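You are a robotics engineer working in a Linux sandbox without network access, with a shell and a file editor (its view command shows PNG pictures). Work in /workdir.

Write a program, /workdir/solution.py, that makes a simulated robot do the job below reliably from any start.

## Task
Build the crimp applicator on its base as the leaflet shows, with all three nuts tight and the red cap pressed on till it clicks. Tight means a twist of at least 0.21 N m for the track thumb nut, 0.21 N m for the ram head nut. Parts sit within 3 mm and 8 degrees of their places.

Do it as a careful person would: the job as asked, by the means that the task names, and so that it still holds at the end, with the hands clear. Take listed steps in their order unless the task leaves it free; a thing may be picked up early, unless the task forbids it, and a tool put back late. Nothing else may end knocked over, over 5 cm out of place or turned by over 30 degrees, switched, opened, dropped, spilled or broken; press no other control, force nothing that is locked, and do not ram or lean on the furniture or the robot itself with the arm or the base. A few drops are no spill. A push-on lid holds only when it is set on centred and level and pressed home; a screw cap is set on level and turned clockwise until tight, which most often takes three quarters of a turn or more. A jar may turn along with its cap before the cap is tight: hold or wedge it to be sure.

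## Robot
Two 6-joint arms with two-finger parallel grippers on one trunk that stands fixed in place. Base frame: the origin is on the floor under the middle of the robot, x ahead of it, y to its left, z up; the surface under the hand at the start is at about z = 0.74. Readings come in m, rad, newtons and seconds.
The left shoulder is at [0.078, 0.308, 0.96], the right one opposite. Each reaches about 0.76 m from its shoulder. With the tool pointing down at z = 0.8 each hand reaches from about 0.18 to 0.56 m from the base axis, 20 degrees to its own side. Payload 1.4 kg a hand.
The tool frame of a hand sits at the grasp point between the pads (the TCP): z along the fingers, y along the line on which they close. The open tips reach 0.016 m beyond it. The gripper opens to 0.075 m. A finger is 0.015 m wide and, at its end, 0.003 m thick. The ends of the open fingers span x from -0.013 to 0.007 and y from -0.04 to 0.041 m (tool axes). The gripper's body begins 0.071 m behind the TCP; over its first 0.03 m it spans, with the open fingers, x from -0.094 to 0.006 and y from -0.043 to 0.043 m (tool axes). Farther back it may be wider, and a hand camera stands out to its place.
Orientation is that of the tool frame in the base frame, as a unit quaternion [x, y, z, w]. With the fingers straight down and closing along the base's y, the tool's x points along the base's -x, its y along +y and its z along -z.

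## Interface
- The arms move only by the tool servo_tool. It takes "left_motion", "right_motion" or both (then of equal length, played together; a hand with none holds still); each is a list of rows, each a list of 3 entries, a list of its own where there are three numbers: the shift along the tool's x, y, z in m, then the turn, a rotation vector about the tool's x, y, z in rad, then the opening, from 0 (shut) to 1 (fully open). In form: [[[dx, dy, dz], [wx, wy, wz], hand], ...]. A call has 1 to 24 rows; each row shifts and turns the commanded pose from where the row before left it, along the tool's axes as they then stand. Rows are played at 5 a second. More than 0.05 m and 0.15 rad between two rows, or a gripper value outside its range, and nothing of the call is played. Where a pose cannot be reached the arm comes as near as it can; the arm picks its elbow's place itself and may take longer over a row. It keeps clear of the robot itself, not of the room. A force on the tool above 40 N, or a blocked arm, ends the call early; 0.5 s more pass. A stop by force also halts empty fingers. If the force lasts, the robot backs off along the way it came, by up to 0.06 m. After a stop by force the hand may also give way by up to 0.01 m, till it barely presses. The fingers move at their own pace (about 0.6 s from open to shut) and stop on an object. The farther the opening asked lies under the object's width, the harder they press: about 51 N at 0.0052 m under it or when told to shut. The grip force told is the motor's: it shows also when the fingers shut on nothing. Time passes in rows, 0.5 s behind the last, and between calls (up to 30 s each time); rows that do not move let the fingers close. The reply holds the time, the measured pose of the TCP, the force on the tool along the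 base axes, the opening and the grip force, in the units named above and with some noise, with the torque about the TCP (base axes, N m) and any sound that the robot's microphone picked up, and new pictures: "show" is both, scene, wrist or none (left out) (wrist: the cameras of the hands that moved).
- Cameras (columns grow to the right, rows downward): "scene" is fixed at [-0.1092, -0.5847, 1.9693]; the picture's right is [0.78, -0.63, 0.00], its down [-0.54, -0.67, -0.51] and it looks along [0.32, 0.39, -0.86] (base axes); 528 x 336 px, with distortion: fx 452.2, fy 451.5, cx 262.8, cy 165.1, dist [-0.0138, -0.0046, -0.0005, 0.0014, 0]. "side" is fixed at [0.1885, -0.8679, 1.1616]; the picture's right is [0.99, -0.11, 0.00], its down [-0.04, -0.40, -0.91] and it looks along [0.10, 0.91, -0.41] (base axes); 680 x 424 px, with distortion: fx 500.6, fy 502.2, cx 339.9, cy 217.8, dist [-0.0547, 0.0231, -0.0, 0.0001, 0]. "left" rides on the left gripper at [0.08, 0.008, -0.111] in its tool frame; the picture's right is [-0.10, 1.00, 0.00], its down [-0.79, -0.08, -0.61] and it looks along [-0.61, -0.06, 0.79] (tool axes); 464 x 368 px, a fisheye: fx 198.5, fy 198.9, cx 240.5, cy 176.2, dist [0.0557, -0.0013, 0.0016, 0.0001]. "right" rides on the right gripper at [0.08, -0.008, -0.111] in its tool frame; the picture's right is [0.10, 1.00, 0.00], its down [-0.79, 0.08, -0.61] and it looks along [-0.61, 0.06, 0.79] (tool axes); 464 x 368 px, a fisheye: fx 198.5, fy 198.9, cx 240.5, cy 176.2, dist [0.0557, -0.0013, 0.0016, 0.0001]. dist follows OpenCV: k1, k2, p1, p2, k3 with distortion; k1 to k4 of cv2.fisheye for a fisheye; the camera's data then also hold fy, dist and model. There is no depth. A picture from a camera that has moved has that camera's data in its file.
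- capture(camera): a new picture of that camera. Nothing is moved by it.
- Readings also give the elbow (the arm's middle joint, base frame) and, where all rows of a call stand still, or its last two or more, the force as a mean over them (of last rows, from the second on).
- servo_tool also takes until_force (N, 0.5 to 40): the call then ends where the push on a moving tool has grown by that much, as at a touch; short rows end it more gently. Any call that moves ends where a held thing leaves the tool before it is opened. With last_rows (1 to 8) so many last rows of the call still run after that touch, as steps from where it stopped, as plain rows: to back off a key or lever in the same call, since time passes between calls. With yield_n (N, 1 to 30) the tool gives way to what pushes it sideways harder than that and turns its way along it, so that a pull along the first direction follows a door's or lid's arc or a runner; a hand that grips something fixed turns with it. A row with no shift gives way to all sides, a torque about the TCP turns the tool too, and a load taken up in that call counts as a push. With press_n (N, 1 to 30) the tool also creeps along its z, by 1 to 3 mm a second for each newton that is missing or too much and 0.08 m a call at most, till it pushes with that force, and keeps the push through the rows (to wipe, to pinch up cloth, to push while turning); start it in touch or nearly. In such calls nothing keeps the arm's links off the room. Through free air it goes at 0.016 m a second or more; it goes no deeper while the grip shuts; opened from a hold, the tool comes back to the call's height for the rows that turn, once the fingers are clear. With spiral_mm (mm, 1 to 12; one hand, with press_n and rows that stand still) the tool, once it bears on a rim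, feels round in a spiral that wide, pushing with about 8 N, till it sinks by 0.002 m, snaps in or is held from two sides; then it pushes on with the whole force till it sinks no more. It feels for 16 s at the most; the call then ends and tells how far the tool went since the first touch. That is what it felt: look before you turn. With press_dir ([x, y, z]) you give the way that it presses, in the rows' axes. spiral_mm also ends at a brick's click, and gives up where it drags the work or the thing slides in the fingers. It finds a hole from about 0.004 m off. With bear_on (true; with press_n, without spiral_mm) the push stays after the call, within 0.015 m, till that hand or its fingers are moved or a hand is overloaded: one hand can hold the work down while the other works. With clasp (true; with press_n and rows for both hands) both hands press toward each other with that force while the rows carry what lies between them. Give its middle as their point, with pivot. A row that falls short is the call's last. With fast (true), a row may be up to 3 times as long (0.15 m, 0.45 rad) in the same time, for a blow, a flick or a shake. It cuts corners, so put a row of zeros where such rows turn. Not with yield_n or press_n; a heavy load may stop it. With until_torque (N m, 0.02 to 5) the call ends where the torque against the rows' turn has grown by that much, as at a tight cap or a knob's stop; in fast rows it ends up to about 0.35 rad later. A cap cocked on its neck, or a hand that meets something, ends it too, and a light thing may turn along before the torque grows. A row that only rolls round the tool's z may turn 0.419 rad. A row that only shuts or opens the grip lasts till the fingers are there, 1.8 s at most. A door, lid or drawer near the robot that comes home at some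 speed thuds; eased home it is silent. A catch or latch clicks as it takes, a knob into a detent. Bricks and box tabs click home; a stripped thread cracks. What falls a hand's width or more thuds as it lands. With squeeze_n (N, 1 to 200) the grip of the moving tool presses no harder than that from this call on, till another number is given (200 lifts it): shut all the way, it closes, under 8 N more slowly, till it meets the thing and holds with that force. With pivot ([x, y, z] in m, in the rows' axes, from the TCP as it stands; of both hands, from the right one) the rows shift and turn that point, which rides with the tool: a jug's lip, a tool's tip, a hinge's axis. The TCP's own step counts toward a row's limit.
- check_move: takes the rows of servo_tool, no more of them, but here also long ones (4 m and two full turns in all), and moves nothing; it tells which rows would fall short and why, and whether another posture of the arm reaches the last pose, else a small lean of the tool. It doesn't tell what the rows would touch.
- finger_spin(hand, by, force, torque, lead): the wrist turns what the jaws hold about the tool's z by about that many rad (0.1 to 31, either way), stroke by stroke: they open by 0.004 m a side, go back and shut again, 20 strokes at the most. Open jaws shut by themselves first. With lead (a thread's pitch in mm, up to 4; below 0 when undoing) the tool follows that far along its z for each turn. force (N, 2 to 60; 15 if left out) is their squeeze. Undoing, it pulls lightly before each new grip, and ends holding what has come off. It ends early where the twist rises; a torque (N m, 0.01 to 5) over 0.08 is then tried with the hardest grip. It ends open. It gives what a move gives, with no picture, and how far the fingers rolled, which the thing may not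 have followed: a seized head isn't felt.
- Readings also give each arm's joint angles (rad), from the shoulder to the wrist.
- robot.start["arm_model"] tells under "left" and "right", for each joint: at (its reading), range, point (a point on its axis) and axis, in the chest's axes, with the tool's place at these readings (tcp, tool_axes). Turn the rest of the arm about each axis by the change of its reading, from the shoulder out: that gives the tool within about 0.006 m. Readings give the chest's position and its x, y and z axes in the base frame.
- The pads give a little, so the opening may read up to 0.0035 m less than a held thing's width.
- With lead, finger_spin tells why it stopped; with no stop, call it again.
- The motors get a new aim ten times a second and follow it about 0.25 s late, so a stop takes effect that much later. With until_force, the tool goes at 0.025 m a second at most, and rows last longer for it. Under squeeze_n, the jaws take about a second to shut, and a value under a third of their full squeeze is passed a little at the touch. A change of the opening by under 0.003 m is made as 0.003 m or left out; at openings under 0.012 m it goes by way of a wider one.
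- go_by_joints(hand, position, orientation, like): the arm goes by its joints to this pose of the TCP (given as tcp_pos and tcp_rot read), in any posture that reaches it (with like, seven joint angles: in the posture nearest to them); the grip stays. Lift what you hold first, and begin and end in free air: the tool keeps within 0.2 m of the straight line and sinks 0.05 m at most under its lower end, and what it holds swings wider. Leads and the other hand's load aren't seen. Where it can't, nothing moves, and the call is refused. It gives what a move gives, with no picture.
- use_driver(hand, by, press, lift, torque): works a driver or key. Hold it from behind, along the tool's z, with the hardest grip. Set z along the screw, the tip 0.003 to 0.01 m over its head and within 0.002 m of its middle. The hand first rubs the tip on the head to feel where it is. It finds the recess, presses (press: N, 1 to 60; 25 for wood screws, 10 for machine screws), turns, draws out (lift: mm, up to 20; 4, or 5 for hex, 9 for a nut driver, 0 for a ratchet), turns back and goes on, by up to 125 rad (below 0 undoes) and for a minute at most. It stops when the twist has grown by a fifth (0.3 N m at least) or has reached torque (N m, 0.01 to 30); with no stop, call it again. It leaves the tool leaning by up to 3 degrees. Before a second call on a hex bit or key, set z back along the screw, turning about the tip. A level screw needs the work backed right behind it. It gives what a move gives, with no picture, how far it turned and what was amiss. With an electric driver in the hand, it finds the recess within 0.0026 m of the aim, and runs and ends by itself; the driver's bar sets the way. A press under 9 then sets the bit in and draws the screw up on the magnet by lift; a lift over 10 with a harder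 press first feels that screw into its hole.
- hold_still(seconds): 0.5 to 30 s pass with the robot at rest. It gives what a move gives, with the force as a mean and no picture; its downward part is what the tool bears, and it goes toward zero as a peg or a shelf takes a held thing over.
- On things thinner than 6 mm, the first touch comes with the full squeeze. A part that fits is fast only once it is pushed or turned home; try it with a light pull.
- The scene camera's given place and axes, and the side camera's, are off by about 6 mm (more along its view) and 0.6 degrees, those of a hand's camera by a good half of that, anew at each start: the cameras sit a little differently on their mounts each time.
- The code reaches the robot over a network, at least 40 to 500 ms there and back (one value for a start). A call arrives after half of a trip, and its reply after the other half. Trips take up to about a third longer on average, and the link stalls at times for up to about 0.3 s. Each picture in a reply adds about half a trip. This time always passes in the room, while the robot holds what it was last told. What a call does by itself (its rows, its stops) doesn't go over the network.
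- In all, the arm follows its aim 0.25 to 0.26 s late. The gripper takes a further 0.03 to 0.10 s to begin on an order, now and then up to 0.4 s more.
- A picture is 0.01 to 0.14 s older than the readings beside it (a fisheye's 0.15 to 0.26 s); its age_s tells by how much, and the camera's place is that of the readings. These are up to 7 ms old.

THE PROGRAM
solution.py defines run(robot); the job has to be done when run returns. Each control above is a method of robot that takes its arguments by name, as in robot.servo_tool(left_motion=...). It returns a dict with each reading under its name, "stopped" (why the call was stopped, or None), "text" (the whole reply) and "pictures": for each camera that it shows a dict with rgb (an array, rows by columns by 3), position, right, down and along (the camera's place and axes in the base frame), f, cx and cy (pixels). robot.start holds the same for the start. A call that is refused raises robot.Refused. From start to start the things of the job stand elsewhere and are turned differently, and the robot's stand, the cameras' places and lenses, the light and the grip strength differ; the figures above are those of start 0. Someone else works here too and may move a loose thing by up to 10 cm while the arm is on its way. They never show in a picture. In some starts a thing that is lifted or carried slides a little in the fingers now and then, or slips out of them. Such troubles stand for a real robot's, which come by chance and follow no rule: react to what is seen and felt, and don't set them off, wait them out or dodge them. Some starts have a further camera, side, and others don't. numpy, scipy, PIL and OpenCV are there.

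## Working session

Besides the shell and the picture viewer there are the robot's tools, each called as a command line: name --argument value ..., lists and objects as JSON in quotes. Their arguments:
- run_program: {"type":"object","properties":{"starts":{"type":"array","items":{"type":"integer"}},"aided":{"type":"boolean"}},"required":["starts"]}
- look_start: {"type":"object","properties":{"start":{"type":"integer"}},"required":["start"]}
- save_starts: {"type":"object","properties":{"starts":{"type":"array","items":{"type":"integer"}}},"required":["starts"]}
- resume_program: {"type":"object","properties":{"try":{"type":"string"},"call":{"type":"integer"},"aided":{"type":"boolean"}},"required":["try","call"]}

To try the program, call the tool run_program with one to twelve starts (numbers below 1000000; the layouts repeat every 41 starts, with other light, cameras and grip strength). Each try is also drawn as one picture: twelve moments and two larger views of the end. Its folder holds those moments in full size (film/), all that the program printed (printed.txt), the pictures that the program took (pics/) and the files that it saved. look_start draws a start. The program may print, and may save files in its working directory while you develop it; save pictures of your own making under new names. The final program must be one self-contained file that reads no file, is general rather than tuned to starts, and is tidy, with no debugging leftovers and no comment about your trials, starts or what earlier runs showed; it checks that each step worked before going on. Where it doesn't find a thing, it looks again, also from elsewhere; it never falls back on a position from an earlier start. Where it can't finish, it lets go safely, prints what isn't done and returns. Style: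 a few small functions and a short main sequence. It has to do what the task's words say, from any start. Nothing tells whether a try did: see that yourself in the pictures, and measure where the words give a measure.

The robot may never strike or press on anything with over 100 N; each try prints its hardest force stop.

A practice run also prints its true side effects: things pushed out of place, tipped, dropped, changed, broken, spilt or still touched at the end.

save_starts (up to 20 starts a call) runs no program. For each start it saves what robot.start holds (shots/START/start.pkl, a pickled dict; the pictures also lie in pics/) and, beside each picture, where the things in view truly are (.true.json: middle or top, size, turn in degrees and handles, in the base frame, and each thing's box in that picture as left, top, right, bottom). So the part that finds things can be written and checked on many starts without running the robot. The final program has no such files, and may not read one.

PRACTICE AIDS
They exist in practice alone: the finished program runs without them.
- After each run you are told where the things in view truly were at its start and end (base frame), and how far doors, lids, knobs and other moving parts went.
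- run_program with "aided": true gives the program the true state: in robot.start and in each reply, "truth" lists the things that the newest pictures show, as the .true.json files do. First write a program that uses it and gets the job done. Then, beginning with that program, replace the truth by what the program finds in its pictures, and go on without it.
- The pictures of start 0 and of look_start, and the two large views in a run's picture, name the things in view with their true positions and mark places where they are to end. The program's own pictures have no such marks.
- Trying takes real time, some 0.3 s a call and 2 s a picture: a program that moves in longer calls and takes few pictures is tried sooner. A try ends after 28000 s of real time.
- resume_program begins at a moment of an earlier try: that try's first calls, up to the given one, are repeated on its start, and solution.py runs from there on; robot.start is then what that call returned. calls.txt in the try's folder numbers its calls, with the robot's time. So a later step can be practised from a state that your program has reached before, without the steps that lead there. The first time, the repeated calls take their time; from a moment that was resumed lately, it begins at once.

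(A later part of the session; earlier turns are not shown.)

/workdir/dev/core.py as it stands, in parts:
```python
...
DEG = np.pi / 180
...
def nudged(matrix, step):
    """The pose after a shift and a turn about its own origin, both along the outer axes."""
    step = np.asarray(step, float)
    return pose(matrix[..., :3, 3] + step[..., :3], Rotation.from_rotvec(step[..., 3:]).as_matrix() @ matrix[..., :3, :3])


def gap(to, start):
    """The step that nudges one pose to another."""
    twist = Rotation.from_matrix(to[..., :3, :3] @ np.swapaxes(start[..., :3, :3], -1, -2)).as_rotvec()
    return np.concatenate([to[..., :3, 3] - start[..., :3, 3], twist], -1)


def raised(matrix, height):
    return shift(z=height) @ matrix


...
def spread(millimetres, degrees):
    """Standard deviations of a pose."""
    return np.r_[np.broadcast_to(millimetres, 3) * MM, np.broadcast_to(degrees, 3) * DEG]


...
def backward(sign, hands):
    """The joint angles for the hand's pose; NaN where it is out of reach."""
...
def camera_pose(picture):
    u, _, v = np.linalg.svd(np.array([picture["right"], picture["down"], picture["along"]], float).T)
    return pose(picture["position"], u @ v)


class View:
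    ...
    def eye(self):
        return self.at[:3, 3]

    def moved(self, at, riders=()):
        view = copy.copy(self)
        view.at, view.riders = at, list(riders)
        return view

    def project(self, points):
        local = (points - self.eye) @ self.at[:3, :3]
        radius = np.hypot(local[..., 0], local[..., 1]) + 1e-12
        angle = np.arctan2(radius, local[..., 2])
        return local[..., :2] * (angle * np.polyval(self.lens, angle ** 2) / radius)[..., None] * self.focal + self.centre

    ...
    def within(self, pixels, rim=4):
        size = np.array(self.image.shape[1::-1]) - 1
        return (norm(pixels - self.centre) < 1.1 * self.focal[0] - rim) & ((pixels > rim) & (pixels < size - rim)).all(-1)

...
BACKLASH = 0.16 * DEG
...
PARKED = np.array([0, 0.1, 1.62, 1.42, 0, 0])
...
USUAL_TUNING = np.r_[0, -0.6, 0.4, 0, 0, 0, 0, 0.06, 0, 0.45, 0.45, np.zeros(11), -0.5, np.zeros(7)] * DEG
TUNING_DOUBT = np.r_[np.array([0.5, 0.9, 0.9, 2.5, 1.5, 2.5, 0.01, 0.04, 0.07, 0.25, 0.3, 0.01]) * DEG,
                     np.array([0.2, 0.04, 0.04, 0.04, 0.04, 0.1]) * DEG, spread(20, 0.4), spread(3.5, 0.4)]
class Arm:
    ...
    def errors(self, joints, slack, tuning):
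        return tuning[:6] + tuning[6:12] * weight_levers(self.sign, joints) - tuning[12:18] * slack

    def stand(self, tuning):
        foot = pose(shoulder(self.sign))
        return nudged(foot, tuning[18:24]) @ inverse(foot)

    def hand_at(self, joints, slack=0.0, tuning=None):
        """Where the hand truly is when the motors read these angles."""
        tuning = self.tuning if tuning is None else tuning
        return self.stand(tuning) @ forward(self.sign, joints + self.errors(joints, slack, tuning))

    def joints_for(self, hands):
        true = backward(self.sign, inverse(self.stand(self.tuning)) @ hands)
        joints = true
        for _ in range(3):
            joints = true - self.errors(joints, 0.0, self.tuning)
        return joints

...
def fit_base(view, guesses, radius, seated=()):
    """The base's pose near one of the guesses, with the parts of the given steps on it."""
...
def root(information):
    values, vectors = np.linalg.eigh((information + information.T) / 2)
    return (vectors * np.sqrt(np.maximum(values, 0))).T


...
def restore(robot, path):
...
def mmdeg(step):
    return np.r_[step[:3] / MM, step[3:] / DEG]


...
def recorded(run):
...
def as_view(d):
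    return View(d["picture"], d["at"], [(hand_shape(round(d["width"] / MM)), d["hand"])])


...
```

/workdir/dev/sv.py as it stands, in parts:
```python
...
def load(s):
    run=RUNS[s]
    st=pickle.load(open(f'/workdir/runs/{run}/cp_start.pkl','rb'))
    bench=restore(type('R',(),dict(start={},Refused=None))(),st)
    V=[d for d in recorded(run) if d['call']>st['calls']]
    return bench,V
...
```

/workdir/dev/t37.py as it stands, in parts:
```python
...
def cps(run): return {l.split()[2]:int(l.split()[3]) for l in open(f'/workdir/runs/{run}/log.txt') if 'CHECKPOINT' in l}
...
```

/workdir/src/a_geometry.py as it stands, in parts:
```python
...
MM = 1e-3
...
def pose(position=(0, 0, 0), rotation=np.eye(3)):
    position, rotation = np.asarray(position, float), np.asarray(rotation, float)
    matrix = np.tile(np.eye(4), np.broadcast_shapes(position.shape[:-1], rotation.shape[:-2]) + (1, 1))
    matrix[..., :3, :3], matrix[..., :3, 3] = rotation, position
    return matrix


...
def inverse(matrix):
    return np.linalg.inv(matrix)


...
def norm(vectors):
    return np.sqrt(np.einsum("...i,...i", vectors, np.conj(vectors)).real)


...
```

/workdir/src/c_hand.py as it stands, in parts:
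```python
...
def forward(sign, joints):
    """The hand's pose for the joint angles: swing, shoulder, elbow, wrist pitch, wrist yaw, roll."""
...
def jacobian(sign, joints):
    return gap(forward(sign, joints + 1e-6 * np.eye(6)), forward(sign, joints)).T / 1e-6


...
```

View /workdir/v/a.png

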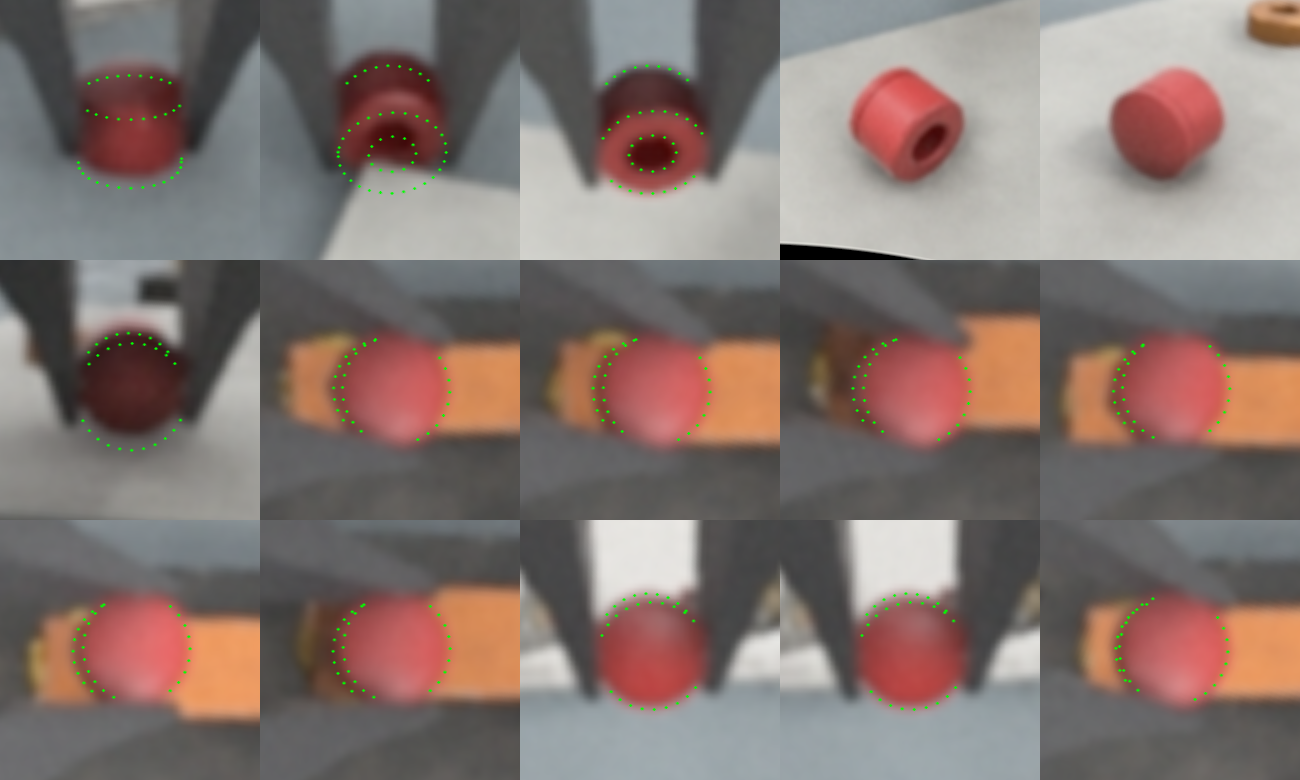

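```bash
cd /workdir; head -58 runs/052_start103/log.txt | cut -c1-200; sed -n 1,179p src/f_calibrate.py | cut -c1-170
```

```text
  10 search 0.411531243105718 0.48766268364288523 795 [ 0.51 -0.01  0.7 ]
  19 tuning from 264
  29 left fingers [-2.25  1.84  1.95 -1.44 -5.3  -5.58] 0.6304456966280233
  62 search 0.5050220578655861 0.5706834362399194 775 [ 0.54 -0.03  0.74]
  70 tuning from 190
  80 right fingers [-3.37 -3.52  1.54 -1.33 -1.15  4.15] 0.6423037144810179
 114 search 0.4087881762820338 0.4911917788219215 806 [ 0.54 -0.03  0.74]
 114 tuning from 119
 117 misses [0.85 0.37 1.34 1.89 0.67 1.02 0.38 0.7  1.21 1.95 1.28 1.21 1.35 1.56 0.87 0.74 0.48 0.73 0.33 0.67 0.26]
 117 CHECKPOINT start 49
 117 STEP 0 pivot bush attempt 0
 122 search 0.409966085010491 0.49697533082426265 801 [ 0.54 -0.03  0.74]
 136 board 0.6428496245309137 [ 0.16  0.72 -0.    0.    0.    0.09]
 153 board 0.47674122948123815 [ 0.55 -0.95  0.03 -0.01 -0.   -0.09]
 206 parts pivot bush 0.85 [41,241] t4 | wire anvil 0.94 [-93,-209] t9 | insulation anvil 0.68 [-198,-314] t5 | feed lever 0.90 [53,304] t0 | track spacer 1.06 [-127,236] t6 | track spacer 1.01 [-117,
 220   choices 30 [(1.49, 0.51, 0.87, 'f', 1), (1.43, 0.36, 0.78, 'L', 0), (1.12, 0.31, 0.51, 'L', 0), (1.11, 0.31, 0.5, 'L', 0)]
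 220   examined pivot bush 0.51 like 0.87 170 moved 4.8 False TRUTH d [ 5.6 -3.6 -2.2] tilt 0/1
 222 plan pivot bush share 0.0 lean 0 5.4 [('left', 0, 3, 150.0, 0, [0.57, 0.03, 0.76], [0.0, 0.0, 1.0])]
 226   hover 0.63 like 0.88 86 [-1.96 -1.98 -0.39  0.17 -0.13  0.  ]
 227    reach [ 1.35  0.69  0.27  0.21  0.1  -0.05] [-1.5  0.6  0.8]
 228   shut [ 0.27  1.42  0.97 -0.16  0.02 -0.08] width 23.5 of 24.6
 229   held 0.5 like 0.63 68 [ 0.37 -0.24  0.05 -0.09 -0.26  0.01]
 230   lifted [ 0.57  0.59 33.58  0.1  -0.09  0.06] [ 0.3 -0.4 -1. ] w 23.5
 233   base first 0.05 0.07 0.06
 233   base 0.07 802 [-10.96  -1.13  -4.77   0.84   0.62   0.53]
 233 TROUBLE the base is not where it was 
 233 STEP 0 pivot bush attempt 1
 235 stopped: stopped in row 11 (left hand): the arm was blocked; the commanded pose is now the measured one []
 235 TROUBLE the left arm was stopped 
 235 STEP 0 pivot bush attempt 2
 241 search 0.4231231634683442 0.5092819120254984 815 [ 0.54 -0.03  0.74]
 243   held 0.58 like 0.77 69 [ 0.04  0.01 -0.47  0.19  2.05 -0.11]
 245   not at rest [-0.01 -0.02  0.01 -0.72  0.01 -0.01]
 246   base first 0.17 0.39 0.32
 246   base 0.39 821 [ 6.39 -3.28  0.93 -0.19 -0.02  0.02]
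 246   held 0.57 like 0.79 68 [-0.15 -0.13  0.31 -0.15 -1.74  0.07]
 246   TRUE error [ 0.21 -0.7   0.14]
 246 TROUBLE the left arm can't reach there 
 246 STEP 0 pivot bush attempt 3
 253 search 0.3997273297831329 0.49823918801208417 759 [ 0.55 -0.04  0.76]
 253 base moved [ 9.55 -9.17  0.    0.    0.   -0.1 ]
 255   not at rest [-0.01  0.01 -0.55  0.05  0.01  0.04]
 256   held 0.59 like 0.78 68 [ 0.07  0.08 -0.24  0.29  1.36 -0.15]
 258   not at rest [ 0.03  0.72 -0.12 -1.12 -0.02 -0.01]
 259   base first 0.17 0.41 0.17
 259   base 0.41 793 [-4.91  6.6  -3.04  0.29  0.78  0.06]
 259   held 0.61 like 0.76 68 [ 0.09 -0.04  0.34 -0.21 -1.25  0.12]
 259   TRUE error [ 4.4  -1.8   4.67]
 261   not at rest [ 0.02  0.38  0.48 -0.61  0.01 -0.03]
 262   base first 0.15 0.39 0.37
 262   base 0.39 774 [ 6.77  1.44  1.82 -0.41 -0.18  0.09]
 262   held 0.53 like 0.76 69 [-0.05  0.03 -0.1   0.06 -0.15 -0.03]
 262   TRUE error [ 1.13 -0.13  0.06]
 262 TROUBLE the left arm can't reach there 
 262 STEP 0 pivot bush attempt 4
 264 stopped: stopped in row 11 (left hand): the arm was blocked; the commanded pose is now the measured one []
 264 TROUBLE the left arm was stopped 
 264 STEP 0 pivot bush attempt 5


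# ---------------------------------------------------------------- finding the base and tuning the arms on it

def top_view(view, xs, ys, height):
    """The picture laid flat on a level plane, rows along x; NaN where the plane is not seen."""
    points = np.stack(np.broadcast_arrays(xs[:, None], ys, height), -1)
    pixels = view.project(points)
    shown = view.within(pixels)
    shown[shown] = ~hidden(view.eye, points[shown], placed_planes(view.riders), -4 * MM)
    return np.where(shown[..., None], sample(view.image, pixels), np.nan)


def patches(views, shape, tint, low, high):
    """Poses at which the pictures show a patch of the tint like the shape's plate, the likeliest first."""
    cell = 4 * MM
    xs, ys = (np.arange(a, b, cell) for a, b in zip(low, high))
    greys = np.log(np.array([top_view(view, xs, ys, TABLE_Z + shape.corners[0][:, 2].max()) for view in views]) + 5) @ tint
    counts = np.isfinite(greys).sum(0)
    grey = np.nansum(greys, 0) / np.maximum(counts, 1)
    grey = np.where(counts, np.clip(grey - np.median(grey[counts > 0]), -0.1, 0.6), 0).astype(np.float32)
    grid = np.stack(np.meshgrid(*[np.arange(-55, 56) * cell] * 2, indexing="ij"), -1)
    found = []
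    for yaw in np.arange(-30, 31, 3) * DEG:
        local = grid @ turn("z", yaw)[:2, :2]
        outside = [np.maximum(local - each.max(0)[:2], each.min(0)[:2] - local).max(-1) for each in shape.corners]
        inner = (outside[0] < 0) & np.all([each > 8 * MM for each in outside[1:]], 0)
        outer = (outside[0] > 0) & (outside[0] < 25 * MM)
        scores = cv2.filter2D(grey, -1, inner / inner.sum() - 0.7 * outer / outer.sum(), borderType=cv2.BORDER_CONSTANT)
        i, j = np.unravel_index(scores.argmax(), scores.shape)
        found.append((scores.max(), shift(xs[i], ys[j], TABLE_Z) @ turn("z", yaw)))
    return [at for _, at in sorted(found, key=lambda item: -item[0])[:4]]


def fit_base(view, guesses, radius, seated=()):
    """The base's pose near one of the guesses, with the parts of the given steps on it."""
    def screens(at):
        return [(step.kind.shape, at @ step.seat) for step in seated]

    doubt, zooms = spread(15, 4), (0,) if radius < 15 else (-0.09, -0.045, 0, 0.045, 0.09)
    guesses = [pose(zoom * (guess[:3, 3] - view.eye)) @ guess for guess in guesses for zoom in zooms]
    starts = [view.slid(BASE, guess, radius, screens(guess)) for guess in guesses]
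    fits = [fit(BASE, start, [view], doubt, screens(start), WIDE, view_error=spread(0.02, 0.01)) for start in starts]
    best = max(fits, key=lambda found: found.support)
    return fit(BASE, best.at, [view], doubt, screens(best.at), MEDIUM, view_error=spread(0.2, 0.07))


def on_table(at):
    return shift(*at[:2, 3], TABLE_Z) @ turn("z", heading(at))


def tuning_postures(arm, base, things, count):
    """Postures, as unlike each other as can be, from which the camera has a good view of the base."""
    hands = lookouts(arm.sign)
    keep = (norm((hands @ arm.mount)[:, :3, 3] - base[:3, 3]) < 0.32) & (hands[:, 2, 3] > TABLE_Z + 0.15)
    hands = hands[keep & (hands[:, 2, 2] < -0.6) & (arm.sign * (hands[:, 1, 3] - base[1, 3]) < 0.08)][:1500]
    hands = hands[carry(hands, hand_with_camera(75).vertices)[..., 2].min(1) > TABLE_Z + 0.135]
    hands = hands[(arm.would_see(hands, carry(base, BASE.points[::25])).mean(1) > 0.85) & (arm.room(hands) > 0.03)]
    joints = arm.joints_for(hands)
    joints = joints[(joints[:, 2] > 0.7) & (arm.bulk(joints, things) >= 15 * MM)]
    chosen = [arm.joints]
    for _ in range(min(count, len(joints))):
        apart = norm((joints[:, None] - chosen) * [2, 2, 1.5, 1, 1.5, 0.6]).min(1)
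        chosen.append(joints[apart.argmax()])
    note("tuning from", len(joints))
    return shortest_tour(chosen[0], chosen[1:])


def shortest_tour(start, postures):
    tour = [start]
    while postures:
        tour.append(postures.pop(int(np.argmin(norm(np.array(postures) - tour[-1])))))
    return tour[1:]


def root(information):
    values, vectors = np.linalg.eigh((information + information.T) / 2)
    return (vectors * np.sqrt(np.maximum(values, 0))).T


def tune(sightings, fingers, base):
    """Sets the arms' tunings so that all their sightings agree on one level base. Returns it and the misses."""
    arms = [arm for arm in sightings if sightings[arm]]
    data = [[np.array(column) for column in zip(*sightings[arm])] for arm in arms]

    def level_base(values):
        return nudged(base, [values[0], values[1], 0, 0, 0, values[2]])

    def misses(values):
        for arm, tuning, (joints, slack, seen, _) in zip(arms, values[3:].reshape(-1, 30), data):
            cameras = arm.hand_at(joints, slack, tuning) @ nudged(arm.told_mount, tuning[24:])
            yield gap(cameras @ seen, level_base(values))

    def residuals(values):
        parts = [values[:3]]
        for arm, tuning, miss, (*_, weights) in zip(arms, values[3:].reshape(-1, 30), misses(values), data):
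            at_work = np.array([-0.3 * arm.sign, 0.5, 1.4, 1.24, 0, 0])
            astray = gap(arm.hand_at(at_work, 0.0, tuning), raised(forward(arm.sign, at_work), 2 * MM))[:3]
            parts += [(tuning - USUAL_TUNING) / TUNING_DOUBT, astray / (2.4 * MM), (weights @ miss[..., None]).ravel()]
            if arm in fingers:
                seen, weight = fingers[arm]
                parts.append(weight @ gap(nudged(arm.told_mount, tuning[24:]) @ seen, np.eye(4)))
        return np.concatenate(parts)

    values = least_squares(residuals, np.concatenate([np.zeros(3)] + [arm.tuning for arm in arms]), loss="soft_l1",
                           f_scale=2, x_scale=np.r_[0.01, 0.01, 0.02, np.tile(TUNING_DOUBT, len(arms))], ftol=1e-4).x
    for arm, tuning in zip(arms, values[3:].reshape(-1, 30)):
        arm.tuning = tuning
    return level_base(values), np.vstack(list(misses(values)))


def fit_fingers(arm, views):
    """The hand's pose in the camera's frame, from its fingers' edges, and how firmly they tell it."""
    shape, copies = hand_shape(75), [view.moved(arm.mount) for view in views]
    starts = [view.slid(shape, np.eye(4), 16, twists=(0,)) for view in copies[:3]]
    found = max((fit(shape, np.eye(4), copies, spread(3.5, 0.5), (), WIDE, start, spread(0.02, 0.01)) for start in starts),
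                key=lambda found: found.support)
    note(arm.side, "fingers", gap(found.at, np.eye(4)) * 1e3, found.support)
    blur = inverse(np.eye(6) + found.information * spread(0.3, 0.2) ** 2) @ found.information
    return inverse(arm.mount) @ found.at, root(blur)


def park(arm, things):
    goal = PARKED + [-0.45 * arm.sign, 0, 0, 0, 0, 0]
    if norm(arm.joints - goal) > 0.1:
        arm.travel(goal, things)


def search_base(arm, things, seated=(), guesses=()):
    """Looks for the base from high over the middle of the table. Returns the view and the fit."""
    for x, pitch, yaw in ((0.38, -24, 0), (0.42, -37, 0), (0.41, -24, 0.3), (0.35, -22, -0.3), (0.44, -34, 0.6)):
        hand = shift(x, -0.07 * arm.sign, 0.95) @ turn("z", yaw * arm.sign) @ turn("y", pitch * DEG) @ FINGERS_DOWN
        arm.travel(arm.joints_for(hand), things)
        view = arm.look()
        found = fit_base(view, [*guesses, *patches([view], BASE, (0, 0, -1), (0.22, -0.36), (0.8, 0.4))], 22, seated)
        note("search", found.support, found.likeness, found.count, found.at[:3, 3])
        if found.support > GOOD_BASE:
            return view, found
    raise Trouble("the base is not to be seen")


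GOOD_BASE = 0.25


def calibrate(arms):
    """Tunes both arms on the base and returns its pose; starts afresh if the base is moved meanwhile."""
    room = [(TABLE, shift(z=TABLE_Z)), (TRUNK, np.eye(4))]
    for arm in arms:
        arm.anchor(arm.aim)
        park(arm, room)
    for _ in range(4):
        sightings, fingers, base = {arm: [] for arm in arms}, {}, None
        for arm, count in ((arms[0], 9), (arms[1], 9), (arms[0], 0)):
            view, found = search_base(arm, room, guesses=[] if base is None else [base])
            base = on_table(found.at) if base is None else base
            things, views = room + [(BASE, base), (LEAFLET, base)], []
            for joints in [None] + tuning_postures(arm, base, things, count):
                if joints is not None:
                    arm.travel(joints, things)
                    view = arm.look()
                    found = fit_base(view, [base], 20 if len(views) < 5 else 8)
                note(arm.side, round(found.support, 2), found.count, gap(found.at, base) * 1e3) if found.support < 0.35 else None
                views.append(view)
                if found.support > GOOD_BASE:
                    sightings[arm].append((arm.joints, arm.slack, inverse(view.at) @ found.at, root(found.information)))
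                    if len(views) == 3:
                        fingers[arm] = fit_fingers(arm, views)
                    base, misses = tune(sightings, fingers, base)
            park(arm, things)
        for _ in range(2):
            if norm(misses[:, :3]).max() > 2.5 * MM:
                arm, number = [(arm, i) for arm in arms for i in range(len(sightings[arm]))][norm(misses[:, :3]).argmax()]
                note("outlier", arm.side, number, norm(misses[:, :3]).max())
                del sightings[arm][number]
                base, misses = tune(sightings, fingers, base)
        note("misses", norm(misses[:, :3]) * 1e3)
        if min(len(seen) for seen in sightings.values()) >= 8 and norm(misses[:, :3]).max() < 2.5 * MM:
            return base
    raise Trouble("the arms could not be tuned on the base")
```

```bash
cd /workdir/dev; cat > t81.py <<'EOF'
from t37 import *
run='052_start103'
b=restore(Rb,f'/workdir/runs/{run}/cp_start.pkl')
arm=b.arms[0]
np.set_printoptions(linewidth=200,suppress=True,precision=2)
print((arm.tuning[:18]/DEG).round(2), mmdeg(arm.tuning[18:24]), mmdeg(arm.tuning[24:]))
print((b.arms[1].tuning[:18]/DEG).round(2), mmdeg(b.arms[1].tuning[18:24]), mmdeg(b.arms[1].tuning[24:]))
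R=[d for d in recorded(run) if d['side']=='left' and (d['call']<30 or 88<d['call']<135)]
for d in R:
    v=as_view(d)
    if not v.within(v.project(b.base[None,:3,3]))[0]: continue
    f=fit_base(v,[b.base],22)
    print(d['call'], arm.joints_for(d['hand']), d['hand'][:3,3], '%.2f'%f.support, mmdeg(gap(f.at,b.base)), d['picture'].get('age_s'))
EOF
OMP_NUM_THREADS=1 python t81.py
```

```text
[-0.73 -0.27 -0.14 -5.99 -3.9  -5.03  0.    0.05 -0.05  0.59  1.2   0.    0.13 -0.04  0.01  0.05 -0.    0.03] [-27.02  -2.07   0.88  -0.12  -0.43  -0.43] [ 2.6   0.77 -2.74  0.25 -0.17  0.19]
[-0.02 -0.54  0.78 -0.89  0.13 -0.34 -0.    0.05  0.03  0.6   0.55 -0.    0.06  0.02  0.04 -0.    0.03  0.07] [ 1.45 -4.49  2.1  -0.38 -0.49 -0.01] [ 3.07 -0.38 -2.06 -0.05 -0.17 -0.18]
6 [-0.6   0.38  1.52  1.01 -0.16 -0.49] [0.38 0.07 0.95] 0.41 [-29.26  24.69 -35.1    3.9    7.32  -4.28] 0.218
8 [-0.99  0.52  1.66  0.49 -0.79 -1.09] [ 0.37 -0.07  0.91] 0.47 [ 3.32 -7.72 -4.97  1.71  1.37 -2.7 ] 0.193
10 [-0.96  0.91  0.94  1.42 -0.86 -1.84] [ 0.4  -0.05  0.9 ] 0.45 [ 9.59  5.38 -0.27  0.06  0.31  1.52] 0.188
12 [-0.48  1.05  0.56  1.33  0.08 -1.64] [ 0.52 -0.02  0.92] 0.50 [11.08 -5.64  1.06 -0.35 -0.1   0.72] 0.207
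14 [-0.37  0.75  1.11  0.59  0.02  0.53] [0.59 0.1  0.95] 0.44 [ 8.09 -1.83 -1.94  0.21  0.26  1.18] 0.212
16 [-0.38  0.39  1.78  0.5   0.75  0.92] [0.42 0.05 0.92] 0.40 [ 8.61 -4.56  0.1  -0.1   0.23  0.97] 0.212
18 [-0.91  0.42  1.66  0.71 -0.12  1.57] [ 0.37 -0.03  0.93] 0.45 [ 9.94 -3.72 -0.5   0.1  -0.11  1.26] 0.191
20 [-0.88  0.86  0.86  1.13 -0.11  1.53] [ 0.43 -0.09  0.94] 0.45 [ 9.26 -2.65  0.53 -0.12 -0.14  1.38] 0.198
22 [-0.33  0.92  0.83  1.35  0.77  1.46] [0.49 0.06 0.91] 0.39 [10.47 -4.09 -0.54 -0.01 -0.14  0.92] 0.195
24 [-0.45  0.18  2.18 -0.14 -0.04  0.19] [0.46 0.11 0.93] 0.37 [14.07 -4.65  0.88 -0.51 -0.55  1.26] 0.189
89 [-0.09  0.9   1.34  0.5   0.28  0.43] [0.57 0.22 0.79] 0.39 [ 0.36 -2.12 -2.62 -0.4  -0.06  0.01] 0.212
93 [-0.11  1.    1.27  0.46  0.26  0.41] [0.58 0.21 0.76] 0.41 [ 0.71 -1.39 -2.69 -0.47 -0.23  0.04] 0.185
96 [-0.43  1.25  0.47  1.05  0.11  0.15] [0.57 0.04 0.84] 0.11 [-16.03   0.08  -6.83  -0.9   -3.65  -1.9 ] 0.203
100 [-0.6   0.36  1.53  1.   -0.17 -0.49] [0.38 0.07 0.95] 0.42 [-0.69  0.36  1.1   0.07 -0.02  0.1 ] 0.202
101 [-0.6   0.36  1.53  1.   -0.17 -0.49] [0.38 0.07 0.95] 0.44 [-0.14  0.39  0.92  0.05 -0.19  0.02] 0.188
104 [-0.4   1.17  0.62  0.95  0.26  0.4 ] [0.57 0.04 0.84] 0.39 [ 6.46 -3.4   0.87 -0.23 -0.06  0.02] 0.214
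106 [-0.6   0.36  1.55  1.   -0.17 -0.49] [0.38 0.07 0.95] 0.38 [ 9.58 -9.14 15.9  -1.06 -1.38 -0.1 ] 0.212
108 [-0.6   0.36  1.54  1.   -0.17 -0.49] [0.38 0.07 0.95] 0.42 [-0.41 -0.8   1.17  0.01 -0.07 -0.29] 0.194
111 [-0.44  1.21  0.53  0.99  0.1   0.15] [0.57 0.03 0.84] 0.41 [ 4.54 -2.51 -2.98  0.32  0.88 -0.07] 0.212
114 [-0.43  1.3   0.47  0.97  0.11  0.15] [0.57 0.03 0.81] 0.38 [16.41 -7.81  1.78 -0.44 -0.23 -0.03] 0.195
119 [-0.6   0.36  1.53  0.99 -0.17 -0.49] [0.38 0.07 0.95] 0.42 [ 0.09  0.52  1.06 -0.02  0.04 -0.  ] 0.187
120 [-0.6   0.36  1.53  0.99 -0.17 -0.49] [0.38 0.07 0.95] 0.41 [-0.63  0.96  1.25  0.11  0.13  0.16] 0.192
123 [-0.48  1.27  0.41  1.11 -0.18 -0.35] [0.56 0.04 0.84] 0.09 [-16.96   8.6   -5.16   1.35   1.22   0.54] 0.204
127 [-0.6   0.35  1.55  0.99 -0.17 -0.49] [0.38 0.07 0.95] 0.41 [-0.42  0.09  1.84  0.18  0.14 -0.09] 0.211
128 [-0.6   0.35  1.55  0.99 -0.17 -0.49] [0.38 0.07 0.95] 0.40 [-0.02  0.16  1.62  0.12 -0.15  0.13] 0.194
131 [-0.45  1.1   0.7   0.87 -0.04 -0.09] [0.57 0.04 0.86] 0.40 [ 3.12 -1.71  1.19  0.04  0.07  0.05] 0.217
134 [-0.45  1.23  0.57  0.94 -0.04 -0.09] [0.57 0.03 0.82] 0.36 [ 8.02 -4.39  1.09  0.04 -0.12 -0.06] 0.191
```

```bash
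cd /workdir/dev; cat > t82.py <<'EOF'
from t37 import *
import sys,pickle
run='052_start103'
b=restore(Rb,f'/workdir/runs/{run}/cp_start.pkl')
arm=b.arms[0]
np.set_printoptions(linewidth=200,suppress=True,precision=2)
R=[d for d in recorded(run) if d['side']=='left' and (d['call']<30 or 46<d['call']<200)]
S=[]
for d in R:
    v=as_view(d)
    if not v.within(v.project(b.base[None,:3,3]))[0] or norm(v.eye-b.base[:3,3])>0.35: continue
    told=camera_pose(d['picture'])@inverse(arm.told_mount)
    q=backward(arm.sign,told)
    v=v.moved(arm.hand_at(q)@arm.mount)
    f=max((fit_base(v,[pose(np.array([0.85,-0.5,0])*k*MM)@b.base],14) for k in (0,20)),key=lambda f:f.support)
    print(d['call'], q, '%.2f'%f.support, mmdeg(gap(f.at,b.base)))
    if f.support>0.3: S.append((d['call'],q,inverse(v.at)@f.at,root(f.information)))
pickle.dump(S,open('/tmp/s103.pkl','wb'))
EOF
OMP_NUM_THREADS=1 python t82.py; grep -n "def forward" -A28 ../src/a_geometry.py; grep -n "def weight_levers" -A12 ../src/a_geometry.py
```

```text
8 [-1.01  0.51  1.69  0.5  -0.83 -1.16] 0.48 [-1.59 -1.75  0.31 -0.05 -0.13 -0.08]
10 [-0.97  0.86  1.05  1.37 -0.86 -1.85] 0.45 [-1.47  1.46 -0.28  0.07  0.07  0.35]
12 [-0.48  0.96  0.73  1.25  0.08 -1.63] 0.49 [ 1.48 -0.3   0.9  -0.04 -0.18  0.02]
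14 [-0.36  0.71  1.18  0.56  0.04  0.54] 0.44 [ 0.39  0.95 -0.27  0.02 -0.03  0.19]
16 [-0.37  0.36  1.81  0.51  0.76  0.95] 0.40 [-0.67 -1.18  0.59 -0.01 -0.03 -0.17]
18 [-0.92  0.37  1.73  0.69 -0.11  1.58] 0.45 [-1.71 -3.2   0.06  0.15 -0.07 -0.2 ]
20 [-0.89  0.79  0.98  1.08 -0.11  1.54] 0.45 [-0.92 -0.4   0.16  0.03 -0.01  0.14]
22 [-0.32  0.89  0.89  1.34  0.77  1.48] 0.39 [ 1.58 -0.97 -0.52 -0.05 -0.03 -0.04]
24 [-0.44  0.15  2.22 -0.15 -0.02  0.2 ] 0.37 [ 0.53 -2.34 -0.47 -0.44 -0.3  -0.07]
86 [-0.05  1.26  0.68  1.22  1.02  1.81] 0.40 [ 8.03 -0.6  -2.05  0.46 -0.94  0.39]
89 [-0.1   0.9   1.34  0.5   0.28  0.44] 0.38 [-0.25 -2.7  -2.53 -0.35 -0.06 -0.1 ]
93 [-0.12  1.    1.27  0.45  0.26  0.41] 0.41 [ 0.57 -2.97 -2.12 -0.48 -0.41 -0.08]
96 [-0.43  1.25  0.48  1.04  0.11  0.15] 0.09 [ 16.29   0.04 -10.18   0.89  -2.07  -1.4 ]
104 [-0.4   1.17  0.61  0.95  0.26  0.4 ] 0.39 [ 7.3  -3.53  1.37 -0.28 -0.15  0.1 ]
111 [-0.44  1.2   0.54  0.98  0.1   0.15] 0.41 [ 5.2  -2.25 -2.44  0.26  0.8   0.02]
114 [-0.43  1.3   0.48  0.97  0.11  0.15] 0.38 [16.51 -8.01  2.37 -0.24 -0.25  0.02]
123 [-0.48  1.27  0.42  1.1  -0.18 -0.35] 0.11 [ 15.74 -13.52   4.06   0.06   1.1    1.68]
131 [-0.45  1.1   0.71  0.87 -0.04 -0.09] 0.40 [ 3.7  -0.92  0.9   0.04  0.04  0.14]
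134 [-0.45  1.23  0.58  0.94 -0.03 -0.09] 0.36 [ 7.54 -5.15  1.54 -0.02 -0.13 -0.13]
145 [-0.41  1.23  0.48  1.08  0.24  0.41] 0.38 [ -9.21   4.59 -17.93   1.42   3.33   0.14]
154 [-0.43  1.16  0.59  1.    0.11  0.16] 0.41 [ 7.76 -3.35  1.84 -0.1   0.03  0.07]
157 [-0.43  1.31  0.46  0.97  0.11  0.16] 0.37 [18.42 -9.97  2.69 -0.53 -0.49  0.09]
165 [-0.45  1.23  0.48  1.04 -0.03 -0.09] 0.13 [-14.2    9.52  -2.99   2.36   3.12   0.32]
```

```bash
cd /workdir; grep -n "def " src/a_geometry.py | tr '\n' ' '; sed -n '/^JOINT_LOW/,/^def backward/p' src/a_geometry.py; sed -n '/^def backward/,$p' src/a_geometry.py | head -70
```

```text
32:def pose(position=(0, 0, 0), rotation=np.eye(3)): 39:def shift(x=0.0, y=0.0, z=0.0): 43:def turn(axis, angle): 52:def products(*sets): 60:def inverse(matrix): 64:def carry(matrix, points): 69:def nudged(matrix, step): 75:def gap(to, start): 81:def raised(matrix, height): 85:def norm(vectors): 89:def unit(vectors): 93:def angle_between(a, b): 97:def heading(matrix): 101:def spread(millimetres, degrees): 106:def swayed(at, frame, spreads): 120:    def __init__(self): 125:    def add_edge(self, points, tangents): 130:    def line(self, *corners): 139:    def circle(self, x, y, radius, z): 145:    def slot(self, x, y, size_x, size_y, z): 149:    def solid(self, corners, colour=None, edges=True): 167:    def box(self, xs, ys, zs, colour=None, edges=True): 170:    def rod(self, x, y, radius, zs, colour=None, bore=0): 181:    def vertices(self): 185:    def bounds(self): 189:    def probes(self): 194:    def distances(self, points): 199:    def filling(self): 203:    def outline(self, eye): 219:def placed_planes(things): 224:def ray_entries(eye, points, planes, slack=0.0): 235:def hidden(eye, points, planes, slack=0.25 * MM): 239:def nearest_solid(shape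, relative, points, limit): 250:def clearance(shape, poses, things, limit=15 * MM): 
```

```bash
cd /workdir; sed -n 1,70p src/c_hand.py | cut -c1-170
```

```text
# ---------------------------------------------------------------- the robot's build

OPENING = 0.075
FINGER_TIP = 15.5 * MM
# Cross sections of a finger: z, x of its far and near edge, y of its inner and outer face.
FINGER = np.array([(15.5, -3.0, 5.7, -0.6, 3.05), (-12, -28.8, 6.2, 0.9, 7.6),
                   (-38, -55, 6.7, 2.3, 17.9), (-52.7, -95, 6.9, 3.1, 23.7), (-63.4, -95, 7.1, 3.7, 24.2)])
UPPER_ARM, FOREARM, WRIST, ELBOW_BEND, SHOULDER_OFFSET = 0.264, 0.2522, 0.074, 0.2402, 0.02
WRIST_TO_TCP = shift(0.044, 0, 0.1663)
JOINT_LOW = np.array([-1.6, -1.0, 0.42, -1.48, -1.48, -2.0])
JOINT_HIGH = np.array([1.6, 1.9, 2.9, 1.48, 1.48, 2.0])
FINGERS_DOWN = turn("y", np.pi)
CAMERA = np.array([80, 0, -111]) * MM


@lru_cache(None)
def hand_shape(millimetres_open):
    hand = Shape()
    for side in (1, -1):
        sections = [[(x, side * (millimetres_open / 2 + y), z) for x in (far, near) for y in (inner, outer)]
                    for z, far, near, inner, outer in FINGER]
        for lower, upper in zip(sections, sections[1:]):
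            hand.solid(lower + upper, edges=False)
            hand.line(lower[3], upper[3])
        hand.line(sections[0][2], sections[3][2]).line(sections[0][0], sections[1][0], sections[2][0])
    half = max(46, millimetres_open / 2 + 24)
    hand.box((-97, 9), (-half, half), (-73, -60), edges=False).box((-100, 8), (-46, 46), (-92, -73), edges=False)
    hand.box((-106, -10), (-38, 38), (-215, -92), edges=False)
    return hand


@lru_cache(None)
def hand_with_camera(millimetres_open):
    hand = Shape()
    for corners in hand_shape(millimetres_open).corners:
        hand.solid(corners / MM, edges=False)
    camera = [(x, y, z) for x, z in ((68, -110), (80, -101), (91, -101), (102, -118), (102, -136), (68, -136)) for y in (-22, 22)]
    return hand.box((-10, 75), (-14, 14), (-126, -110), edges=False).solid(camera, edges=False)


# The room round a hand that the other arm keeps out of.
HAND_ZONE = (Shape().box((-156, 58), (-96, 96), (-300, -20), edges=False).box((58, 140), (-60, 60), (-175, -65), edges=False)
             .box((-65, 35), (-65, 65), (-20, 45), edges=False))
LINK_ZONE = Shape().box((-90, 90), (-85, 85), (-60, 320), edges=False)


def shoulder(sign):
    return np.array([0.06, -0.3 * sign, 0.96])


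def forward(sign, joints):
    """The hand's pose for the joint angles: swing, shoulder, elbow, wrist pitch, wrist yaw, roll."""
    swing, lift, elbow, pitch, yaw, roll = np.moveaxis(joints, -1, 0)
    slopes = np.stack([lift, lift + elbow - ELBOW_BEND, lift + elbow + pitch], -1)
    lengths = (UPPER_ARM, FOREARM, WRIST)
    wrist = shift(SHOULDER_OFFSET + np.sin(slopes) @ lengths, 0, np.cos(slopes) @ lengths)
    return (pose(shoulder(sign)) @ turn("z", swing) @ wrist @ turn("y", slopes[..., 2])
            @ turn("x", yaw) @ turn("z", roll) @ WRIST_TO_TCP)


def links(sign, joints):
    """The poses of the upper arm and the forearm, with z along them."""
    upper = pose(shoulder(sign)) @ turn("z", joints[0]) @ shift(SHOULDER_OFFSET) @ turn("y", joints[1])
    return upper, upper @ shift(z=UPPER_ARM) @ turn("y", joints[2] - ELBOW_BEND)


def backward(sign, hands):
    """The joint angles for the hand's pose; NaN where it is out of reach."""
```

```bash
cd /workdir; sed -n 70,100p src/c_hand.py | cut -c1-170; cd dev; cat > t83.py <<'EOF'
from t37 import *
import sys,pickle
run='052_start103'
b=restore(Rb,f'/workdir/runs/{run}/cp_start.pkl')
arm=b.arms[0]
np.set_printoptions(linewidth=200,suppress=True,precision=2)
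S=[s for s in pickle.load(open('/tmp/s103.pkl','rb')) if s[0] not in (145,111)]
Q=np.array([s[1] for s in S]); seen=np.array([s[2] for s in S]); W=np.array([s[3] for s in S])
def hands(t,mode,lam):
    q=Q+arm.errors(Q,0.0,t)
    if mode=='A': return arm.stand(t)@forward(arm.sign,q)
    out=[]
    for qq,q0 in zip(q,Q):
        J=jacobian(arm.sign,q0)
        if mode=='B':
            w=np.array([1,1,1,0.3,0.3,0.3]); Jw=J*w[:,None]
            dq=Jw.T@np.linalg.solve(Jw@Jw.T+lam**2*np.eye(6),np.r_[t[18:21],0,0,0])
        if mode=='C':
            Jw=J[:3]; dq=Jw.T@np.linalg.solve(Jw@Jw.T+lam**2*np.eye(3),t[18:21])
        t2=t.copy(); t2[18:21]=0
        out.append(arm.stand(t2)@forward(arm.sign,qq+dq))
    return np.array(out)
for mode in 'ABC':
    def miss(v): return gap(hands(v[:30],mode,v[30])@nudged(arm.told_mount,v[24:30])@seen,b.base)
    def res(v): return np.r_[(v[:30]-USUAL_TUNING)/TUNING_DOUBT,(v[24:30]-arm.tuning[24:])/spread(0.3,0.1),(W@miss(v)[...,None]).ravel(),(v[30]-0.01)/0.05]
    r=least_squares(res,np.r_[arm.tuning,0.01],loss='soft_l1',f_scale=2,x_scale=np.r_[TUNING_DOUBT,0.01])
    print(mode,'cost %.0f'%r.cost,'lam %.4f'%r.x[30],(r.x[:12]/DEG),mmdeg(r.x[18:24])); print(norm(miss(r.x)[:,:3])/MM)
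print(Q[:,2])
EOF
OMP_NUM_THREADS=1 python t83.py
```

```text
    """The joint angles for the hand's pose; NaN where it is out of reach."""
    wrist = hands @ inverse(WRIST_TO_TCP)
    x, y, z = np.moveaxis(wrist[..., :3, 3] - shoulder(sign), -1, 0)
    swing = np.arctan2(y, x)
    axes = turn("z", -swing) @ wrist
    slope = np.arctan2(axes[..., 0, 2], axes[..., 2, 2]) % (2 * np.pi)
    out, up = np.hypot(x, y) - SHOULDER_OFFSET - WRIST * np.sin(slope), z - WRIST * np.cos(slope)
    with np.errstate(invalid="ignore"):
        bend = np.arccos((out ** 2 + up ** 2 - UPPER_ARM ** 2 - FOREARM ** 2) / (2 * UPPER_ARM * FOREARM))
    lift = np.arctan2(out, up) - np.arctan2(FOREARM * np.sin(bend), UPPER_ARM + FOREARM * np.cos(bend))
    return np.stack([swing, lift, bend + ELBOW_BEND, slope - lift - bend - ELBOW_BEND,
                     np.arcsin(np.clip(-axes[..., 1, 2], -1, 1)), np.arctan2(axes[..., 1, 0], axes[..., 1, 1])], -1)


def joint_room(joints):
    """How far the joints are from their ends, in rad; negative where the posture can't be had."""
    return np.nan_to_num(np.minimum(joints - JOINT_LOW, JOINT_HIGH - joints).min(-1), nan=-1)


def jacobian(sign, joints):
    return gap(forward(sign, joints + 1e-6 * np.eye(6)), forward(sign, joints)).T / 1e-6


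def weight_levers(sign, joints):
    """Roughly the torques that the arm's own weight puts on its joints, in N m."""
    _, lift, elbow, pitch, yaw, _ = np.moveaxis(joints, -1, 0)
    slope = lift + elbow + pitch
    on_wrist = (0.65 + 0.6 * np.cos(yaw)) * np.sin(slope)
    on_elbow = on_wrist + 5.0 * np.sin(lift + elbow - ELBOW_BEND)
    on_yaw = 0.6 * np.sin(yaw) * np.cos(slope)
    return np.stack([0 * lift, on_elbow + 8.2 * np.sin(lift), on_elbow, on_wrist, on_yaw, 0 * lift], -1)
A cost 578 lam 0.0100 [-1.02  3.53 -3.25 -6.01 -3.68 -5.73 -0.   -0.01 -0.04  1.31 -0.2   0.  ] [-33.78   7.72  12.55   0.32  -0.79  -0.55]
[ 4.36  1.24  1.06  4.53  4.06  3.49  4.98  1.84  1.21  5.67  2.98  3.09  0.82  9.59  3.19  1.71  1.52 11.95]
B cost 123 lam 0.0074 [-1.05 -0.17  0.2  -6.74 -3.85 -5.58  0.    0.05  0.02  0.6   0.61 -0.  ] [-23.3    0.45   6.92   0.35  -0.49  -0.57]
[1.74 1.14 0.47 0.89 2.02 2.04 0.73 0.94 2.12 1.38 2.6  2.56 0.26 0.93 1.2  0.6  0.88 0.33]
C cost 1502 lam 0.1230 [-1.19 -8.89  0.57 -4.   -4.08 -6.26  0.    0.28  0.19  0.68  0.79  0.  ] [-8.65 -6.3   9.18  2.82  3.46 -0.63]
[ 0.81  3.59  6.3   6.2   6.3   6.03  3.77  3.88  5.46 12.06  2.64  1.8   3.37 13.25  3.75  3.72  3.17 15.84]
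[1.69 1.05 0.73 1.18 1.81 1.73 0.98 0.89 2.22 0.68 1.34 1.27 0.61 0.48 0.71 0.58 0.59 0.46]
```

```bash
cd /workdir/dev; cat > t84.py <<'EOF'
from t37 import *
import sys,pickle,glob,os
np.set_printoptions(linewidth=200,suppress=True,precision=2)
runs=[os.path.basename(r) for r in sorted(glob.glob('/workdir/runs/05[12]_*'))]
out={}
for run in runs[int(sys.argv[1])::2]:
    b=restore(Rb,f'/workdir/runs/{run}/cp_start.pkl')
    print(run,[(a.tuning[18:21]/MM).round() for a in b.arms],flush=True)
    last={}; S=[]
    for d in recorded(run):
        if d['call']>cps(run)['start']: break
        arm=b.arms[d['side']=='right']
        v=as_view(d)
        q=backward(arm.sign,camera_pose(d['picture'])@inverse(arm.told_mount))
        prev=last.get(arm.side,PARKED+[-0.45*arm.sign,0,0,0,0,0]); last[arm.side]=q
        if np.abs(prev-q).max()<0.03: S.pop() if S else None; slack=S_last
        else: slack=np.clip((q-prev)/BACKLASH,-1,1)
        S_last=slack
        v=v.moved(arm.hand_at(q,slack)@arm.mount)
        f=fit_base(v,[b.base],8)
        if f.support>0.3: S.append((arm.side,q,slack,inverse(v.at)@f.at,root(f.information)))
    out[run]=S
pickle.dump(out,open('/tmp/cal%s.pkl'%sys.argv[1],'wb'))
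EOF
(OMP_NUM_THREADS=1 python t84.py 0 & OMP_NUM_THREADS=1 python t84.py 1; wait)
```

```text
051_start65 [array([19.,  1., -4.]), array([ 6., -1., -0.])]
051_start69 [array([12., -3., -4.]), array([-2.,  3.,  1.])]
051_start70 [array([ 5.,  0., -4.]), array([10., -4., -2.])]
051_start72 [array([-6.,  1., -1.]), array([-4., -0.,  2.])]
051_start76 [array([-2.,  0.,  0.]), array([-7.,  1., -1.])]
051_start77 [array([ 8.,  2., -2.]), array([ 6., -1.,  1.])]
051_start79 [array([ 3., -3., -2.]), array([ 7.,  3., -2.])]
051_start80 [array([ 6., -8.,  1.]), array([14., -2., -1.])]
052_start102 [array([5., 1., 2.]), array([2., 3., 1.])]
052_start103 [array([-27.,  -2.,   1.]), array([ 1., -4.,  2.])]
052_start45 [array([-12.,  -1.,   1.]), array([ 1., -1.,  2.])]
052_start104 [array([-1.,  1., -1.]), array([ 5., -5., -1.])]
052_start83 [array([-11.,   1.,   0.]), array([-3., -6., -0.])]
052_start78 [array([-11.,   0.,   5.]), array([14., -7., -2.])]
052_start88 [array([-3.,  3.,  4.]), array([-0.,  2.,  1.])]
052_start91 [array([-3.,  0.,  2.]), array([4., 3., 1.])]
052_start93 [array([ 4.,  1., -1.]), array([ 2., -1.,  1.])]
052_start96 [array([22.,  2., -7.]), array([16.,  0., -1.])]
```

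```bash
cd /workdir/dev; cat > t85.py <<'EOF'
from t37 import *
import sys,pickle
np.set_printoptions(linewidth=200,suppress=True,precision=2)
D={**pickle.load(open('/tmp/cal0.pkl','rb')),**pickle.load(open('/tmp/cal1.pkl','rb'))}
def lin(sign,q,s):
    return (backward(sign,nudged(forward(sign,q),np.r_[s*1e-3,0,0,0]))-q)*1e3
def hands(arm,Q,slack,t,mode):
    q=Q+arm.errors(Q,slack,t)
    t2=t.copy(); t2[18:21]=0
    if mode=='A': return arm.stand(t)@forward(arm.sign,q)
    if mode=='B': return arm.stand(t2)@forward(arm.sign,q+lin(arm.sign,Q,t[18:21]))
    if mode=='Bq': return arm.stand(t2)@forward(arm.sign,q+lin(arm.sign,q,t[18:21]))
    if mode=='Bn': return forward(arm.sign,q+lin(arm.sign,Q,t[18:21]))
    if mode=='Br':
        return forward(arm.sign,q+(backward(arm.sign,nudged(forward(arm.sign,Q),t[18:24]*1e-3))-Q)*1e3)
tot={}
for run in sorted(D)[int(sys.argv[1])::2]:
    b=restore(Rb,f'/workdir/runs/{run}/cp_start.pkl')
    data=[[np.array(c) for c in zip(*[s[1:] for s in D[run] if s[0]==a.side])] for a in b.arms]
    line=run+' '+str([int(a.tuning[18]/MM) for a in b.arms])
    for mode in ('A','B','Bq','Bn','Br'):
        def miss(v):
            return [gap(hands(a,Q,sl,t,mode)@nudged(a.told_mount,t[24:])@seen,nudged(b.base,[v[0],v[1],0,0,0,v[2]])) for a,t,(Q,sl,seen,W) in zip(b.arms,v[3:].reshape(2,30),data)]
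        def res(v):
            parts=[v[:3]]
            for a,t,m,(Q,sl,seen,W) in zip(b.arms,v[3:].reshape(2,30),miss(v),data):
                w=np.array([[-0.3*a.sign,0.5,1.4,1.24,0,0]])
                astray=gap(hands(a,w,0.0,t,mode)[0],raised(forward(a.sign,w[0]),2*MM))[:3]
                parts+=[(t-USUAL_TUNING)/TUNING_DOUBT,astray/(2.4*MM),(t[24:]-a.tuning[24:])/spread(0.3,0.1),(W@m[...,None]).ravel()]
            return np.concatenate(parts)
        r=least_squares(res,np.r_[0,0,0,b.arms[0].tuning,b.arms[1].tuning],loss='soft_l1',f_scale=2,x_scale=np.r_[0.01,0.01,0.02,TUNING_DOUBT,TUNING_DOUBT],ftol=1e-4)
        m=norm(np.vstack(miss(r.x))[:,:3])/MM
        line+=' | %s %.0f %.2f'%(mode,r.cost,np.sqrt(np.mean(m**2)))
    print(line,flush=True)
EOF
(OMP_NUM_THREADS=1 python t85.py 0 & OMP_NUM_THREADS=1 python t85.py 1; wait)
```

```text
051_start69 [12, -1] | A 60 0.70 | B 61 0.71 | Bq 61 0.72 | Bn 89 0.95 | Br 76 0.86
051_start65 [19, 5] | A 73 0.86 | B 68 0.82 | Bq 70 0.83 | Bn 106 1.06 | Br 87 0.98
051_start70 [5, 9] | A 69 0.71 | B 70 0.70 | Bq 70 0.70 | Bn 140 1.07 | Br 100 0.94
051_start72 [-6, -3] | A 75 0.82 | B 76 0.81 | Bq 76 0.82 | Bn 138 1.17 | Br 91 0.94
051_start76 [-2, -6] | A 57 0.57 | B 57 0.58 | Bq 57 0.57 | Bn 107 0.91 | Br 81 0.82
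051_start77 [7, 5] | A 63 0.65 | B 63 0.65 | Bq 64 0.65 | Bn 100 0.90 | Br 79 0.77
051_start79 [3, 7] | A 72 0.76 | B 74 0.76 | Bq 74 0.76 | Bn 139 1.26 | Br 108 1.11
051_start80 [5, 13] | A 72 0.72 | B 71 0.66 | Bq 71 0.66 | Bn 144 1.15 | Br 93 0.93
052_start102 [4, 2] | A 66 0.66 | B 66 0.66 | Bq 67 0.66 | Bn 133 1.11 | Br 91 0.89
052_start103 [-27, 1] | A 89 1.00 | B 70 0.75 | Bq 71 0.78 | Bn 109 1.00 | Br 78 0.86
052_start104 [0, 4] | A 67 0.76 | B 67 0.77 | Bq 67 0.76 | Bn 96 0.91 | Br 75 0.80
052_start45 [-12, 0] | A 59 0.57 | B 60 0.60 | Bq 60 0.59 | Bn 114 0.90 | Br 72 0.71
052_start78 [-10, 13] | A 58 0.72 | B 59 0.72 | Bq 60 0.72 | Bn 101 0.91 | Br 68 0.79
052_start83 [-11, -3] | A 65 0.65 | B 66 0.63 | Bq 68 0.65 | Bn 99 0.83 | Br 72 0.62
052_start88 [-2, 0] | A 57 0.53 | B 57 0.53 | Bq 57 0.53 | Bn 119 0.90 | Br 74 0.71
052_start91 [-3, 3] | A 80 0.91 | B 80 0.91 | Bq 80 0.91 | Bn 92 1.02 | Br 81 0.93
052_start96 [22, 16] | A 115 0.98 | B 88 0.69 | Bq 94 0.74 | Bn 154 1.15 | Br 118 0.93
052_start93 [4, 1] | A 60 0.68 | B 60 0.68 | Bq 60 0.68 | Bn 107 1.02 | Br 84 0.85
```

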